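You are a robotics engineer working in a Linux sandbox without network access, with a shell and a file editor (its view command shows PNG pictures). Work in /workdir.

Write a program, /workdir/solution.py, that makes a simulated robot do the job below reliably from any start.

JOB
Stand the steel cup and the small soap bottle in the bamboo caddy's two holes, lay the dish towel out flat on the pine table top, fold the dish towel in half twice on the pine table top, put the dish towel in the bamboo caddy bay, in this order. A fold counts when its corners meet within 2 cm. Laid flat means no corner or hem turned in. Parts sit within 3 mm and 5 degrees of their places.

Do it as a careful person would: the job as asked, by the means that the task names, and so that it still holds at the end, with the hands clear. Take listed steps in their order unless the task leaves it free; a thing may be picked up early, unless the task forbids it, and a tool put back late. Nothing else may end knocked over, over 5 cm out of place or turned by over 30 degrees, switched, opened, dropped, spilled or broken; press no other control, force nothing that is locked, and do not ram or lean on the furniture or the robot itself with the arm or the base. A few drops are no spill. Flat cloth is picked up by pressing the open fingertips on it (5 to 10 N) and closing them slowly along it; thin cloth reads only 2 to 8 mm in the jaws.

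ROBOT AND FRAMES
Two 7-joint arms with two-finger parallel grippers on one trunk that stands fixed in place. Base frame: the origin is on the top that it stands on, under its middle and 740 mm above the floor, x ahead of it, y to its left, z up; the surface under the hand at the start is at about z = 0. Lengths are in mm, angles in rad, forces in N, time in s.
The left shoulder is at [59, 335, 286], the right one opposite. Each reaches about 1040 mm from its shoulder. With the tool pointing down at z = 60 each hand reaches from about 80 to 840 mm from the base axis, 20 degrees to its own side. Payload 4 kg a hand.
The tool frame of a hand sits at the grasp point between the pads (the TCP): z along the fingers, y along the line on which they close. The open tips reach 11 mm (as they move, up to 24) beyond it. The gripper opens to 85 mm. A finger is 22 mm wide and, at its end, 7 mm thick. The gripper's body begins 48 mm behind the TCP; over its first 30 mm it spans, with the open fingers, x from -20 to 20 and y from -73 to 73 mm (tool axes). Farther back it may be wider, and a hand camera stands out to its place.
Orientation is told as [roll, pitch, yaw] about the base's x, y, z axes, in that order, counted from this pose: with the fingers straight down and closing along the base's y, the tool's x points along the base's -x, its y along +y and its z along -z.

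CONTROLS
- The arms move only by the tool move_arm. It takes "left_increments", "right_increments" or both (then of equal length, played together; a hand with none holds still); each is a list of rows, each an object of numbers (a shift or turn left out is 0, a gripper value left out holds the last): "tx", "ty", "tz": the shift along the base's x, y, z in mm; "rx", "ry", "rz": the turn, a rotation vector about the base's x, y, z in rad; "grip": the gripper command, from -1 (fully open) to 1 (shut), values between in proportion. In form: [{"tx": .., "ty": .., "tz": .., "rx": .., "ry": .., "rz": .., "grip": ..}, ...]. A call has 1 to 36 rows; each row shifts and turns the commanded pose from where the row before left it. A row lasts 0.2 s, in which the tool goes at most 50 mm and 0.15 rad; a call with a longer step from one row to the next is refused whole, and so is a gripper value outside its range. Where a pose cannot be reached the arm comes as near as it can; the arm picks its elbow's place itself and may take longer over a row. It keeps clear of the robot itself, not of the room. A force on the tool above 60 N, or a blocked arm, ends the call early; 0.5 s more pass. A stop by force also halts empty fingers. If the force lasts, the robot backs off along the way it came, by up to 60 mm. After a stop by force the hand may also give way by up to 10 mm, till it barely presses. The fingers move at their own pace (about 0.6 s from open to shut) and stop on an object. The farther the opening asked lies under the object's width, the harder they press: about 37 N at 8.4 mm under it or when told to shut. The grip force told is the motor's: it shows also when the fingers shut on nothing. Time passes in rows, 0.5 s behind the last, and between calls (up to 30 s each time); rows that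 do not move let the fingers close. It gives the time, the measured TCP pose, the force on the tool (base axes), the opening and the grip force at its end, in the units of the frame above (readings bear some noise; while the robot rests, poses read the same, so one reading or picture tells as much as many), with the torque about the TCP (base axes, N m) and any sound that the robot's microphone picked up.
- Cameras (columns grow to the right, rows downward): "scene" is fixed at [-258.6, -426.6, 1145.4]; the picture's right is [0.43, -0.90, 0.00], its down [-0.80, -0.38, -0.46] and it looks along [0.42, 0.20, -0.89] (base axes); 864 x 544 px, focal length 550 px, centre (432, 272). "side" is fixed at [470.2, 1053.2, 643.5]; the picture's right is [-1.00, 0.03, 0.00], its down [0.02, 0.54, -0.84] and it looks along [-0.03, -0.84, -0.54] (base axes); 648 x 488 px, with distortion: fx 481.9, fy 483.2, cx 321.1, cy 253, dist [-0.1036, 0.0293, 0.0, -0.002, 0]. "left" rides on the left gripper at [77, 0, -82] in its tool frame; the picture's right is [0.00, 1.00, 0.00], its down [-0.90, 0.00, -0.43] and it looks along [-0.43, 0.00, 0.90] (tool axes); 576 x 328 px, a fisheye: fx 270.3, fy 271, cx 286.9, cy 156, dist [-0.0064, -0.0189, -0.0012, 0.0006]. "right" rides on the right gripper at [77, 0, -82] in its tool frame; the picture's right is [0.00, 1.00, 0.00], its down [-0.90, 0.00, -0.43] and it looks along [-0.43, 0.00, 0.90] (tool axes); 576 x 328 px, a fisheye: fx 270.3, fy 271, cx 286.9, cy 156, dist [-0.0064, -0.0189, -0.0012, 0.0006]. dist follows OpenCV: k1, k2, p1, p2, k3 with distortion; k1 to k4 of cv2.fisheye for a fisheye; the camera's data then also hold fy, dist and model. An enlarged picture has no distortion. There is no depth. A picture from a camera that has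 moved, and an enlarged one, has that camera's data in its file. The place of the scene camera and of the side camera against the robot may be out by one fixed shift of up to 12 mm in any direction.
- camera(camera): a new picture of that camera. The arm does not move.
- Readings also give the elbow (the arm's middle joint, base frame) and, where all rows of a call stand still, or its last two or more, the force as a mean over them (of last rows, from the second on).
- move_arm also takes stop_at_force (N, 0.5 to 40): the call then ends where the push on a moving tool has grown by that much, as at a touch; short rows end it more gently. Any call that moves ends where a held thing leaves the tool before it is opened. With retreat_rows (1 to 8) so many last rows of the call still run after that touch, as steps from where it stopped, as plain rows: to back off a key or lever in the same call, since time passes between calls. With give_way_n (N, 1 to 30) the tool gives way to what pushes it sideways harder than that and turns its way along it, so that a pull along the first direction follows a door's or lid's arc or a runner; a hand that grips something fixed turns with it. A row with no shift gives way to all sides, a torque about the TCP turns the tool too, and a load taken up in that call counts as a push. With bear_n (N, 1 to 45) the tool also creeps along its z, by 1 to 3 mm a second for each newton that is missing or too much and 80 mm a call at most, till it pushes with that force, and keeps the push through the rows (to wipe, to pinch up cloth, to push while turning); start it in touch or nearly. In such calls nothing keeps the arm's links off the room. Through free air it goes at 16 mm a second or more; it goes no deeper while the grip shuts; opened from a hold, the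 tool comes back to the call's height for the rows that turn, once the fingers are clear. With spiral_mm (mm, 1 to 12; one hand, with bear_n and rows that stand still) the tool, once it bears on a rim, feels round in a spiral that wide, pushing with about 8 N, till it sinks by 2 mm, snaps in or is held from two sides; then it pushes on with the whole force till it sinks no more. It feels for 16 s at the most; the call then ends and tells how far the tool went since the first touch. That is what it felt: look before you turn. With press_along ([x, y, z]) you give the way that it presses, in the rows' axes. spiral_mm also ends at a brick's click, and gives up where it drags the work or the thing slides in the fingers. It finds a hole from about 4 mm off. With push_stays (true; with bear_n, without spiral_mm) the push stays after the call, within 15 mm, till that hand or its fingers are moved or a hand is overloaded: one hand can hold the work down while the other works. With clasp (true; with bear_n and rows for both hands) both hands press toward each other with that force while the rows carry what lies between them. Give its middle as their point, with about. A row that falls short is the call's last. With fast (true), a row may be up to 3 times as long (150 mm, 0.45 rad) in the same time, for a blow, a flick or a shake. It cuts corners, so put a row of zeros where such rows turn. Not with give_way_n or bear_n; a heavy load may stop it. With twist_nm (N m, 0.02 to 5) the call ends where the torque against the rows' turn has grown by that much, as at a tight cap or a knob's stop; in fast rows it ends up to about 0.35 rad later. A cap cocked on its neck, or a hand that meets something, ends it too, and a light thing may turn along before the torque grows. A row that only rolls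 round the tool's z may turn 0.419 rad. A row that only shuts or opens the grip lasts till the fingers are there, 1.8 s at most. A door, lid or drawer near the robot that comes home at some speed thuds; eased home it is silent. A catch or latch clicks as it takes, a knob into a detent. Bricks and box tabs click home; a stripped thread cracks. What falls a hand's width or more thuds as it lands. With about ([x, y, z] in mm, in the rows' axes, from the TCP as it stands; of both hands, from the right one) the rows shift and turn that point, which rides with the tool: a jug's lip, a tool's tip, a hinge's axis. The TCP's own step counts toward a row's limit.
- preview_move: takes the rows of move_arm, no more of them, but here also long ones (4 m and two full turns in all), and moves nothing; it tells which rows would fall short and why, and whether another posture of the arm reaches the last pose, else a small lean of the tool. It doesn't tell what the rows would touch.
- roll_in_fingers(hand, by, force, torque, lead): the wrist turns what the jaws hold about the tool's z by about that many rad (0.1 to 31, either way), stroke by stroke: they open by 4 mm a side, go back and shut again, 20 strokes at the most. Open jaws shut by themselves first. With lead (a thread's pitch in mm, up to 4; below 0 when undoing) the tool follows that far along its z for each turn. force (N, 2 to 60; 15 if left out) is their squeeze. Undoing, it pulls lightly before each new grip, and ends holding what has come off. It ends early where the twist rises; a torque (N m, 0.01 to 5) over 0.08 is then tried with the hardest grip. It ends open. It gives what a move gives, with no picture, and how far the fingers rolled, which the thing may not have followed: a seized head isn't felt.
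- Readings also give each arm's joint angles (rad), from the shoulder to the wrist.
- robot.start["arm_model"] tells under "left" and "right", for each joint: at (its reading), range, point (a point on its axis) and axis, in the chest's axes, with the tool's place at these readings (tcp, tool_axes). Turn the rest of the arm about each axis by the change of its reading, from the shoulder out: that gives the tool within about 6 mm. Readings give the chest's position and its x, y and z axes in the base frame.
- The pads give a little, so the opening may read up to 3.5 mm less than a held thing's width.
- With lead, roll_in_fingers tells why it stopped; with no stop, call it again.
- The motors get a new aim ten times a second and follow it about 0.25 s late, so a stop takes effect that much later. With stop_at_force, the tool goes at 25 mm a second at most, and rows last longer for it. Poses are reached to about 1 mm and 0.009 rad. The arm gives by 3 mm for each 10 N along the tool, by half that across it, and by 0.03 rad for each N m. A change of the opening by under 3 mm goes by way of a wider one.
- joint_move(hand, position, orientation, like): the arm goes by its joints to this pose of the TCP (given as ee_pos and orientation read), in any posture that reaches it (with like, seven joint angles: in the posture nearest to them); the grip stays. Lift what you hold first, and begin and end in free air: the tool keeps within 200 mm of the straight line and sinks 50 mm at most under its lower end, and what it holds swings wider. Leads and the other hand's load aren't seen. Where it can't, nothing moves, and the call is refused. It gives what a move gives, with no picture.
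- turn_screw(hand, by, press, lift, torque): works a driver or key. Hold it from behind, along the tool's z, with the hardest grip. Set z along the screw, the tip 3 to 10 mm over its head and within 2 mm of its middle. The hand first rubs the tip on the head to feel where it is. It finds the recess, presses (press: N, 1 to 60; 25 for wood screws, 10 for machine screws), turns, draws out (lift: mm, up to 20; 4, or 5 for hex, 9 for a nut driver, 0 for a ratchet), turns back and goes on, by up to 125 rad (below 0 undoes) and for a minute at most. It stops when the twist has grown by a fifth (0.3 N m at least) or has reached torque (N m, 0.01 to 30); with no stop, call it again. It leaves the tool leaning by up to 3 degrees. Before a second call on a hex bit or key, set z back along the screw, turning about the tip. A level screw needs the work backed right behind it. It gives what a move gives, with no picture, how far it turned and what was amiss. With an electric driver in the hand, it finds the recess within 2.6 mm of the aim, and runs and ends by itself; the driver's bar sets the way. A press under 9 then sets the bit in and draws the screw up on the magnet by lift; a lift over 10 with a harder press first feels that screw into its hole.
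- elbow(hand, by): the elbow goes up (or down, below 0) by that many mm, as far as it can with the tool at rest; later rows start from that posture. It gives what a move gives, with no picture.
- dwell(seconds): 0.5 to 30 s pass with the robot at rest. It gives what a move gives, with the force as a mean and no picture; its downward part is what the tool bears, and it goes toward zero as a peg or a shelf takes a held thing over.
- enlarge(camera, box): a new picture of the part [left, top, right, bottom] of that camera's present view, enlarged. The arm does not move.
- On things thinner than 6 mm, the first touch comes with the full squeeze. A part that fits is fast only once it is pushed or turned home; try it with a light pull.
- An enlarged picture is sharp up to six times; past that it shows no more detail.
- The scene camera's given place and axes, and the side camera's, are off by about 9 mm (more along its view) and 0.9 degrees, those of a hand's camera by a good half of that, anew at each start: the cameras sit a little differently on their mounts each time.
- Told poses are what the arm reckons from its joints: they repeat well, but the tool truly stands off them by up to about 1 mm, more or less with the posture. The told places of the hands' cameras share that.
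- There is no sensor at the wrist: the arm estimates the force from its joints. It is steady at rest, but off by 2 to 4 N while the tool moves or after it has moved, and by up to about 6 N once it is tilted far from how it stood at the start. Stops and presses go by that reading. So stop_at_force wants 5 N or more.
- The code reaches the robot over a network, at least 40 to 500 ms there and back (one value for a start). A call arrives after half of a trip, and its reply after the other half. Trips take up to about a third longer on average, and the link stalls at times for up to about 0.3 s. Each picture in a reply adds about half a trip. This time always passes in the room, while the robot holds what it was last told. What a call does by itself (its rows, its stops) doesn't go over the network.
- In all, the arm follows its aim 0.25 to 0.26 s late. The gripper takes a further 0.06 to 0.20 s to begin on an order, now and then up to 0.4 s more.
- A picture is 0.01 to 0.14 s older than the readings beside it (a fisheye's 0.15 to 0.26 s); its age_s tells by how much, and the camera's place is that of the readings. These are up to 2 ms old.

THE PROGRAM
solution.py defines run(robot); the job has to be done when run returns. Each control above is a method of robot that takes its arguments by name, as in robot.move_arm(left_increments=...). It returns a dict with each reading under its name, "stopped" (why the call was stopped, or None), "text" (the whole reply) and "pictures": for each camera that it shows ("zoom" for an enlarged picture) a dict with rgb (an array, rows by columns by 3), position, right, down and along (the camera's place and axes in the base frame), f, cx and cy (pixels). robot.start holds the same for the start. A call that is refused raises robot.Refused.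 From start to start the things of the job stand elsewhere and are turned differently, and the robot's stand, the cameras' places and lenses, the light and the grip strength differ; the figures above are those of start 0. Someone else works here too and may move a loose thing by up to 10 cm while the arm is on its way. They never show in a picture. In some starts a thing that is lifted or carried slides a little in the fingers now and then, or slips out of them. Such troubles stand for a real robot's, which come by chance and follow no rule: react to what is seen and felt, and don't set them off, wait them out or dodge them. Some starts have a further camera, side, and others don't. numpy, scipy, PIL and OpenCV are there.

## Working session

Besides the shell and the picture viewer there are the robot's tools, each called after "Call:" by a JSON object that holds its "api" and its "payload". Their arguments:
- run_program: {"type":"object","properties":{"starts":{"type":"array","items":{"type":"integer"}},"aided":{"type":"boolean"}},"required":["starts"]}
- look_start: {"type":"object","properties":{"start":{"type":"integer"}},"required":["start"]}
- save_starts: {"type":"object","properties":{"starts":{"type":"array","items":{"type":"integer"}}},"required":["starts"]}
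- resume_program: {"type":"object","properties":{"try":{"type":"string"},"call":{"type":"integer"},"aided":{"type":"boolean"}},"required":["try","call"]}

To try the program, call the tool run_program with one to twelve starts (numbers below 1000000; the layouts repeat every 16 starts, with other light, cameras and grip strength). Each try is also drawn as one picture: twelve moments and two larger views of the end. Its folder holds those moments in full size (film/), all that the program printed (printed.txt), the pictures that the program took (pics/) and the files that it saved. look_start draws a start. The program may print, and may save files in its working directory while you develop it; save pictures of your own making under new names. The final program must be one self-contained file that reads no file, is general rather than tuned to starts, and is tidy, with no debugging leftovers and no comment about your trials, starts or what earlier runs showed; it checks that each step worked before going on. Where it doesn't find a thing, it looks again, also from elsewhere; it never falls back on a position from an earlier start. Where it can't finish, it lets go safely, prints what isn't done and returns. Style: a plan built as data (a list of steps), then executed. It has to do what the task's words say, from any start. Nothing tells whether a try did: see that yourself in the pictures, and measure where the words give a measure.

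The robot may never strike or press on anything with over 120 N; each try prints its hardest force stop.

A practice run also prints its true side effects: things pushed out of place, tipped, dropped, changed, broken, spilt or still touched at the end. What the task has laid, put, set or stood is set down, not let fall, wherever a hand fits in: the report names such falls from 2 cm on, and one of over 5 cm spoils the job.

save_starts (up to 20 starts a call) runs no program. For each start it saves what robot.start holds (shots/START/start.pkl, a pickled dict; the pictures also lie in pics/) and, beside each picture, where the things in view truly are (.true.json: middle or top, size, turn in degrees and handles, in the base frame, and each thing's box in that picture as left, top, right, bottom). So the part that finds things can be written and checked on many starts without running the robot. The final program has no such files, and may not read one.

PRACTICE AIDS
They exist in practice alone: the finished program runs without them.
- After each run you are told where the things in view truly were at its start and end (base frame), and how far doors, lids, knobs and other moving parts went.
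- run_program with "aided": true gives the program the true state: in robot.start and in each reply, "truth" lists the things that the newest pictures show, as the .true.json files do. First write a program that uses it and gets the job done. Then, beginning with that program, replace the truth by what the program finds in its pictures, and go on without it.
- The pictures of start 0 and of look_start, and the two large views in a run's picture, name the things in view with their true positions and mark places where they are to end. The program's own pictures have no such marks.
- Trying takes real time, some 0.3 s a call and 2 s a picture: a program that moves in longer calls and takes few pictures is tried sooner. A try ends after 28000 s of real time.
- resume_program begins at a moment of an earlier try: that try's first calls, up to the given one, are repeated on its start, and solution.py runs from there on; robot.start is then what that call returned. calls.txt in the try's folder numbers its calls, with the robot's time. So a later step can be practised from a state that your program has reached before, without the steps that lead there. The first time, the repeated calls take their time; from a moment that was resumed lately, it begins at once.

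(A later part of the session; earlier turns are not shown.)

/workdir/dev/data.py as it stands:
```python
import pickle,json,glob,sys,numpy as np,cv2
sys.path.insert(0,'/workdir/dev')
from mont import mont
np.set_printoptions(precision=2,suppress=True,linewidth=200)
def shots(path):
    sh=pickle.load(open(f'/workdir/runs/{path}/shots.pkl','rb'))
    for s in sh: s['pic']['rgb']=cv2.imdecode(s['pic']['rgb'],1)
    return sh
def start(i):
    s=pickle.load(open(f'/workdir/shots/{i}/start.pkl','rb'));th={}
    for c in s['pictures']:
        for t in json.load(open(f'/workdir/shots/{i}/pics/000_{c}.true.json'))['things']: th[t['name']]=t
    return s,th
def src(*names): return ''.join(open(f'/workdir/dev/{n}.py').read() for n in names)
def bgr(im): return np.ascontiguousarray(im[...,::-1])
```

```bash
cd /workdir && cat tmp/views.py | cut -c1-260; python3 tmp/ov.py 4 380 230 042.213:14,18 042.214:14,18 042.211:12,16 042.220:24,29 042.210:14 042.208:13,17 042.219:21
```

```text
import sys,time,os; sys.path.insert(0,'/workdir/dev')
from data import *
exec(src('p0_head','p1_motion','p2_view','p3_find'))
def towel_views(pats,tags=None):
    out=[]
    cache=pickle.load(open('/workdir/tmp/mo.pkl','rb')) if os.path.exists('/workdir/tmp/mo.pkl') else {}
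    for pat in pats:
      for r in sorted(glob.glob('/workdir/runs/'+pat)):
        r=r.split('/')[-1]
        if not os.path.exists(f'/workdir/runs/{r}/shots.pkl'): continue
        for k,s in enumerate(shots(r)):
            if s['cam'] in('scene','side') or s['kind']!='enlarge' or (tags and s['tag'] not in tags): continue
            w=[t for t in s['truth'] or [] if t['name']=='dish towel']
            if not w: continue
            gap=s['state'][s['cam']+'_finger_gap']; key=(r.split('start')[1],s['cam'])
            if cache.get(key) is None and gap>80: cache[key]=mount_offset(View(s['pic'],gap=gap))
            out.append((f'{r} {k}',View(s['pic'],cache.get(key),gap),w[0]))
    pickle.dump(cache,open('/workdir/tmp/mo.pkl','wb'))
    return out
exec(src('p4_cloth'))
def room_of(name):
    _,th=start(int(name.split('start')[1].split()[0])%16); T=th['pine table top']['top']; return Room(T[0]+390,T[1]-610)
def draw(name,v,w,cl,cs,half=200,size=440):
    c=cl.middle(); G=Grid(c-half,c+half,2*half/size); im=np.clip(bgr(v.read(v.rgb,G.level(2))[::-1,::-1])*1.25,0,255).astype(np.uint8)
    P=lambda p:tuple((size-1-(np.asarray(p)[:2]-G.low)/G.step)[::-1].round().astype(int).tolist())
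    cv2.polylines(im,[np.array([P(p) for p in cl.outline()])],True,(255,255,255),1)
    for k,p in enumerate(w['own_corners']): cv2.circle(im,P(p),3,(0,255,0),-1); cv2.putText(im,str(k),P(np.array(p[:2])+[4,-4]),0,.5,(0,255,0),1)
    for k in cs:
        cv2.line(im,P(k.p),P(k.p+40*k.long),(0,0,255),1); cv2.line(im,P(k.p),P(k.p+k.inset*k.short),(255,0,0),2); cv2.putText(im,f'{k.score:.2f}',P(k.p-20*(k.long+k.short)+[0,12]),0,.5,(255,255,0),2)
    cv2.putText(im,name,(4,16),0,.5,(255,255,0),1); return im
12
```

View /workdir/tmp/a.png

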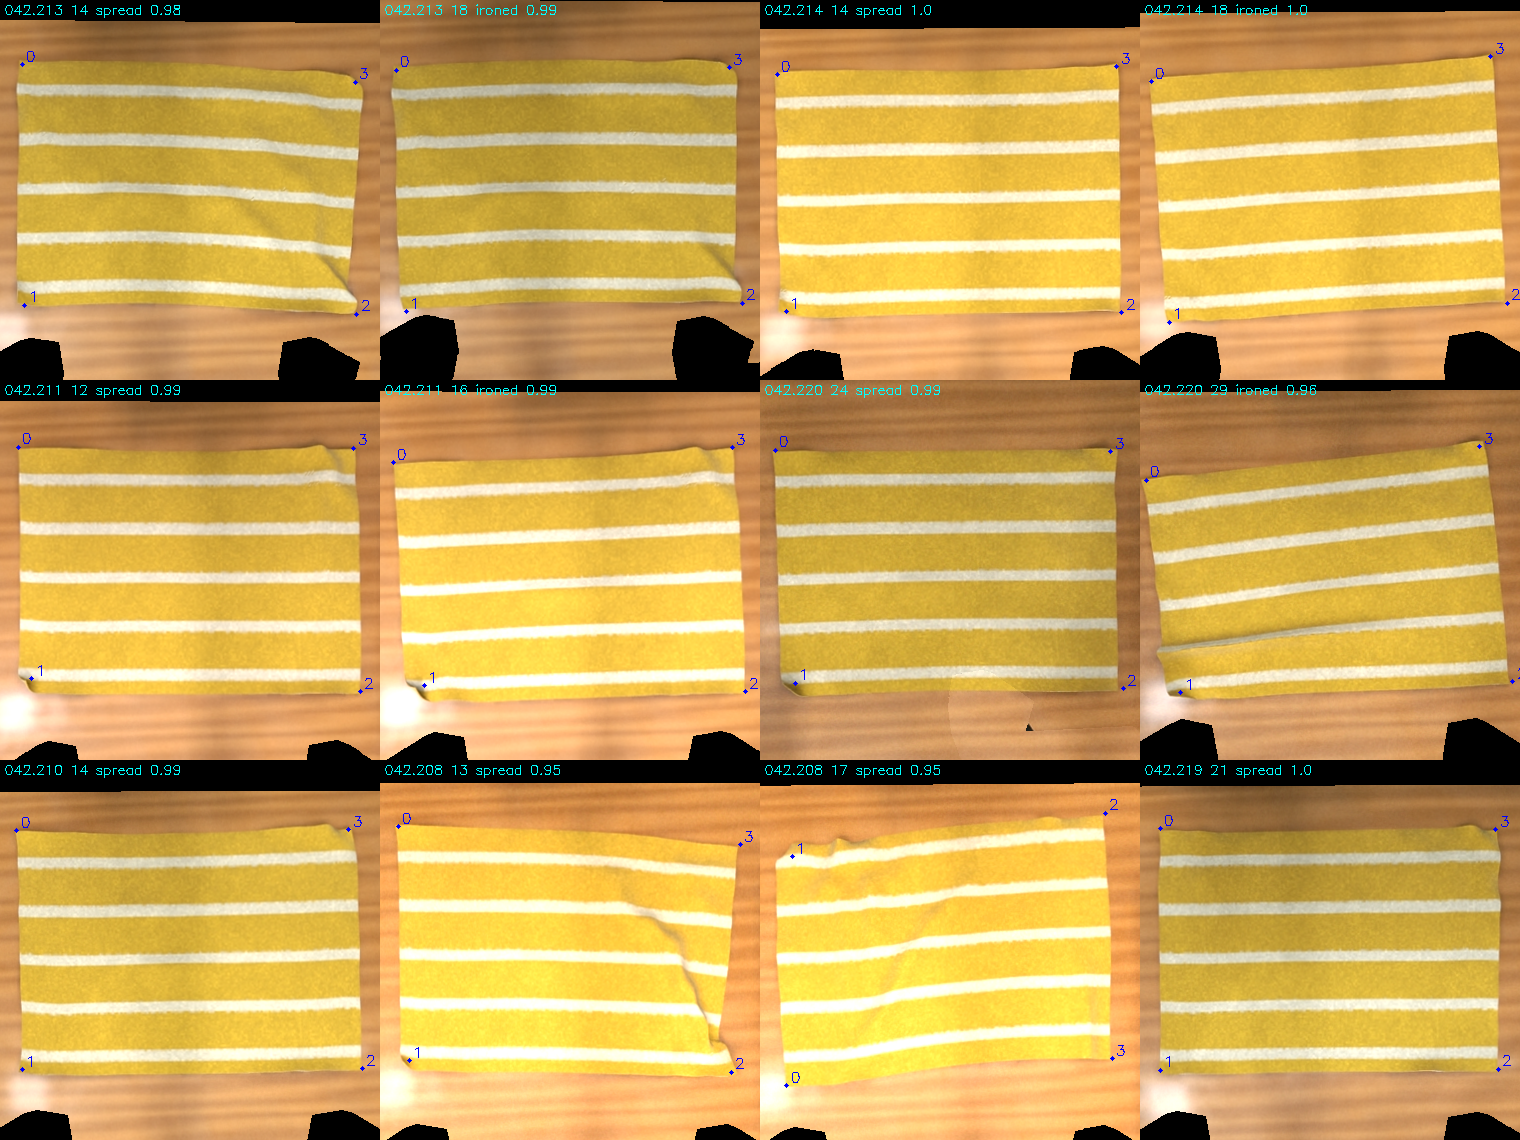

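```bash
cd /workdir && cat dev/p6_vessel.py dev/e29.py; grep -n "^def \|^class \|^[A-Z_, ]* = " dev/p2_view.py dev/p3_find.py | cut -c1-170; cat dev/b.sh dev/mk.sh
```

```text
# ---------------------------------------------------------------- standing the cup and the bottle in the caddy

LOW_CARRY, SWUNG_CARRY, HIGH_CARRY, HOVER = 58.0, 74.0, 140.0, 38.0
LEANS = (0.0, 0.3, -0.3, 0.6, 0.9, -0.6)


@dataclass
class Hold:
    """How the hand stands to an upright vessel."""
    vessel: Vessel
    heading: float
    lean: float

    def pose(self, xy, foot, gap=None):
        return Pose(at(xy, foot + self.vessel.grip_height), grip_frame(self.heading, self.lean), gap)

    def over(self, xy, foot=0.0, gap=None):
        return self.pose(xy, foot + self.vessel.height - self.vessel.grip_height + HOVER, gap)

    def taking(self, xy, height=SWUNG_CARRY):
        return [self.over(xy, 0, FULL_GAP), self.pose(xy, 0), self.pose(xy, height, 0)]

    def placing(self, xy, height=SWUNG_CARRY):
        return [self.pose(xy, height, 0), self.pose(xy, CADDY_FLOOR),
                self.pose(xy, CADDY_FLOOR, 2 * self.vessel.radius + 16), self.over(xy, CADDY_FLOOR)]

    def load(self):
        """A ball round the vessel's lower part, in the tool's frame."""
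        return np.r_[-(self.vessel.grip_height - 20) * grip_frame(0, self.lean)[2], self.vessel.radius + 7]


class Porter:
    """Stands the vessels in their holes."""

    def __init__(self, site):
        self.site, self.body, self.eyes, self.hand = site, site.body, site.eyes, "right"

    def merit(self, path):
        return self.body.best_posture(self.hand, path[:1], path[1:])[0]

    def holds(self, vessel, lean, path):
        """The few holds with which the arm has most room for a path, each with its merit."""
        holds = [Hold(vessel, heading, lean) for heading in np.arange(-np.pi, np.pi, np.pi / 12)]
        rated = [(self.merit(path(hold)), hold) for hold in holds]
        rated.sort(key=lambda entry: abs(entry[1].heading + 0.4) - min(entry[0], 18))
        return [entry for entry in rated[:6] if entry[0] > 2]

    def arc(self, start, end, vessel):
        """A pose between two others, on an arc round the shoulder; None if the vessel would not pass there."""
        shoulder, between = self.body.chains[self.hand].points[1, :2], blend(start, end, 2)[0]
        radius = (dist(start.p[:2], shoulder) + dist(end.p[:2], shoulder)) / 2
        between.p[:2] = shoulder + radius * unit(between.p[:2] - shoulder)
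        feet = np.array([[pose.p] for pose in densify([start, between, end], 15)])
        feet[..., 2] += vessel.radius - vessel.grip_height
        return between if self.body.room.clearance(feet, np.array([vessel.radius]), vessel.name).min() > 10 else None

    def plan(self, vessel, place, hole):
        """The holds at both ends and the level way between them; no way where the arm has to change its posture."""
        best = (0, None)
        for lean in LEANS:
            pairs = list(product(self.holds(vessel, lean, lambda hold: hold.taking(place)),
                                 self.holds(vessel, lean, lambda hold: hold.placing(hole))))
            pairs.sort(key=lambda pair: abs(pair[0][1].heading - pair[1][1].heading))
            for (first_merit, first), (last_merit, last) in pairs[:8]:
                options = [(min(first_merit, last_merit, 18) / 2, (first, [], last))]
                for height in (LOW_CARRY, HIGH_CARRY):
                    taking, placing = first.taking(place, height), last.placing(hole, height)
                    between = self.arc(taking[-1], placing[0], vessel)
                    if between:
                        merit = self.merit([*taking, between, *placing])
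                        options.append((merit, (first, [taking[-1], between, placing[0]], last)))
                        break
                best = max(best, *options, key=lambda option: option[0])
                if best[0] >= 12:
                    return best[1]
        if best[1] is None:
            raise Trouble(f"the {vessel.name} is out of reach")
        return best[1]

    def stand(self, vessel):
        """Takes a vessel to its hole and looks whether it stands in it."""
        body, site = self.body, self.site
        place, hole = site.locate(vessel), site.caddy.place(vessel.hole)
        body.target = vessel.name
        first, way, last = self.plan(vessel, place, hole)
        try:
            place = self.grasp(first, place, [*way, *last.placing(hole)] if way else first.taking(place)[2:])
            self.carry(first, way, last, hole)
            self.insert(last, hole)
        except Trouble:
            if self.holds_fast(vessel) and dist(body.pose(self.hand).p, first.pose(place, 0).p) > 8:
                self.carry(last, [], first, place)
                body.move({self.hand: [first.pose(place, -8)]}, stride=5, stop_at_force=6)
            raise
        finally:
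            self.let_go(first)
        site.confirm_in_hole(vessel)

    def holds_fast(self, vessel):
        return abs(self.body.gap(self.hand) - 2 * vessel.radius + 1) < 4

    def grasp(self, hold, place, later):
        """Grips the vessel after a close look at it; gives its exact place."""
        body, hand, vessel = self.body, self.hand, hold.vessel
        body.reach(hand, [hold.over(place, 0, FULL_GAP)], [hold.pose(place, 0), *later])
        seen = fit_vessel(self.eyes.picture(hand), vessel, place, 24)
        self.site.note_vessel(vessel, seen)
        if seen is None or dist(seen, place) > 9:
            raise Trouble(f"the {vessel.name} has moved")
        body.move({hand: [hold.over(seen)]})
        stopped = body.move({hand: [hold.pose(seen, 0)]}, stride=10, stop_at_force=8)
        self.site.note_vessel(vessel, None)
        if stopped:
            raise Trouble(f"the hand met something on its way down to the {vessel.name}")
        body.set_gap([hand], 0)
        if not self.holds_fast(vessel):
            raise Trouble(f"the fingers missed the {vessel.name}")
        return seen

    def carry(self, first, way, last, goal):
        """Lifts the vessel and brings it over the goal, along the level way if there is one."""
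        body, hand, vessel = self.body, self.hand, first.vessel
        body.move({hand: [body.pose(hand).at_height(way[0].p[2] if way else vessel.grip_height + SWUNG_CARRY)]}, stride=20)
        if way:
            body.move({hand: way[1:]}, stride=30)
        else:
            body.chains[hand].load = first.load()
            body.reach(hand, [last.pose(goal, SWUNG_CARRY)], [last.pose(goal, LOW_CARRY)])
            body.chains[hand].load = NO_LOAD
        body.move({hand: [last.pose(goal, LOW_CARRY)]}, stride=25, rest=1)
        if not self.holds_fast(vessel):
            raise Trouble(f"the {vessel.name} slipped out")

    def insert(self, hold, hole):
        """Lowers the vessel till it touches, and feels for the hole if it stands on the rim."""
        body, hand = self.body, self.hand

        def on_rim():
            return body.pose(hand).p[2] - hold.vessel.grip_height > CADDY_TOP - 12

        body.move({hand: [hold.pose(hole, -4)]}, stride=5, stop_at_force=6)
        if on_rim():
            body.play({hand: [STILL] * 3}, bear_n=8, spiral_mm=7, press_along=[0, 0, -1])
            body.move({hand: [body.pose(hand).at_height(hold.vessel.grip_height - 4)]}, stride=5, stop_at_force=6)
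        if on_rim():
            raise Trouble(f"the {hold.vessel.name} does not go into its hole")

    def let_go(self, hold):
        """Opens the fingers and lifts them clear of the vessel."""
        body, hand = self.body, self.hand
        body.chains[hand].load = NO_LOAD
        if body.gap(hand) < 2 * hold.vessel.radius + 10:
            body.set_gap([hand], 2 * hold.vessel.radius + 16)
        here = body.pose(hand)
        body.move({hand: [here.at_height(max(here.p[2], hold.over(here.p, CADDY_FLOOR).p[2]))]}, stride=20)
        body.set_gap([hand], FULL_GAP)
        body.target = None
def nudge(t,P,by,h='left'):
    b=t.body; S=Stower(t); t.park(other_hand(h)); S.anchor(h,P,np.array([0,1.])); f=b.force(h)[2]
    b.move({h:[b.pose(h).shifted(at(by,0))]},stride=3,rest=1); t.rise([h]); note('nudge',by,f)
def run(robot):
    d,b,site=begin(robot); t=ClothHands(site); S,F,W,P=Spreader(t),Folder(t),Stower(t),Porter(site); ch=G['ch']
    def attempt(f,n,*a):
        for k in range(n):
            try: f(*a); return True
            except Trouble as e:
                note('TROUBLE',f.__name__,e)
                if f.__name__ in('spread','once','twice','stow','nudge'): t.let_go()
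    try:
        attempt(site.survey,2)
        for v in (CUP,BOTTLE): attempt(P.stand,3,v)
        t0=d.t; note('vessels',d.t,[v.name for v in site.empty]); _s=t.survey
        def survey(*a):
            if d.t>t0+520: raise TimeoutError
            return _s(*a)
        t.survey=survey
        while True:
            V.update(short1=ch(2,5),inset2=ch(78,90),lean2=ch((-.6,-.3,0.),(-.3,0.)),bite2=ch(Bite(46,54,3,1),Bite(52,60,3,1),Bite(49,57,2,.5)),scoop=ch(22,30)); note(V)
            if not attempt(S.spread,1): break
            if not attempt(F.once,1): continue
            watch('fold1',t.survey()); c=own()
            if max(dist(c[0],c[1]),dist(c[2],c[3]))>32: continue
            if not attempt(F.twice,1): continue
            cl=t.survey(); watch('fold2',cl)
            if not is_packet(cl): continue
            m,_,_,out=cl.box(); attempt(nudge,1,t,m-40*out-[30,0],np.array(ch([0,10.],[0,10.],[8.,0],[-8.,0]))); watch('nudged',t.survey())
            if d.t<t0+200: continue
            if attempt(W.stow,1): watch('stow',t.survey()); print('ALL',round(ALL())); break
    except (Trouble,TimeoutError) as e: print('TROUBLE',repr(e)); note('END',e)
    finally: d.save()
dev/p2_view.py:3:CAMERA_PLACE = np.array([76.8, 0.0, -81.6])
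dev/p2_view.py:4:CAMERA_TILT = 0.4455
dev/p2_view.py:5:CAMERA_AXES = np.array([[0, 1, 0], [-np.cos(CAMERA_TILT), 0, -np.sin(CAMERA_TILT)],
dev/p2_view.py:9:class View:
dev/p2_view.py:83:def read_pixels(image, pixels):
dev/p2_view.py:90:class Grid:
dev/p2_view.py:111:def blur(image, sigma):
dev/p2_view.py:115:def ramp(values, low, high):
dev/p2_view.py:119:def tints(rgb, sigma=0.8):
dev/p2_view.py:132:def line_points(a, b, count):
dev/p2_view.py:138:def ring_points(middle, radius, z, count=40):
dev/p2_view.py:143:def join(edges):
dev/p2_view.py:147:def edge_normals(view, points, tangents):
dev/p2_view.py:153:def fit_edges(view, image, model, start, spreads, reaches, least_step, free=None):
dev/p2_view.py:184:def pad_outline(gap):
dev/p2_view.py:197:def mount_offset(view):
dev/p3_find.py:3:TABLE_MAP, TABLE_SIZE = ((-150, -950), (900, 800)), (793.0, 1211.0)
dev/p3_find.py:4:CADDY_HALF, CADDY_TOP, CADDY_FLOOR = np.array([168.0, 103.0]), 40.0, 6.0
dev/p3_find.py:5:BAY_MIDDLE, BAY_HALF = np.array([36.0, 0.0]), np.array([123.0, 95.0])
dev/p3_find.py:9:class Vessel:
dev/p3_find.py:24:CUP = Vessel("steel cup", 27.5, 85.0, 70.0, (-128.0, 50.0), 28.5, ((27.5, 85.0),), (1.5, 0.0, -0.9))
dev/p3_find.py:25:BOTTLE = Vessel("soap bottle", 21.0, 118.0, 76.0, (-128.0, -45.0), 22.0,
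dev/p3_find.py:30:class Caddy:
dev/p3_find.py:50:def wall_shade(yellow, strength):
dev/p3_find.py:54:def find_walls(views):
dev/p3_find.py:70:def find_caddy(views, yaw=None):
dev/p3_find.py:98:def fit_caddy(view, rough, empty):
dev/p3_find.py:106:def disc(radius, step, inner=-1.0):
dev/p3_find.py:113:def top_outline(view, vessel, place, foot):
dev/p3_find.py:125:def fit_vessel(view, vessel, rough, reach, foot=0.0):
dev/p3_find.py:137:def find_vessel(view, vessel, room):
#!/bin/bash
cd /workdir; dev/mk.sh p0_head p1_motion p2_view p3_find p4_cloth p5_eyes p6_vessel p7_towel p8_fold devlib dv "$@"
#!/bin/bash
cd /workdir; for n in "$@"; do cat dev/$n.py; echo; done > solution.py; python3 -c "import solution" && echo built; rm -rf __pycache__
```

```bash
cd /workdir && python3 tmp/ov.py 7 220 240 042.209:spread 042.222:spread 041.197:spread
```

```text
24
```

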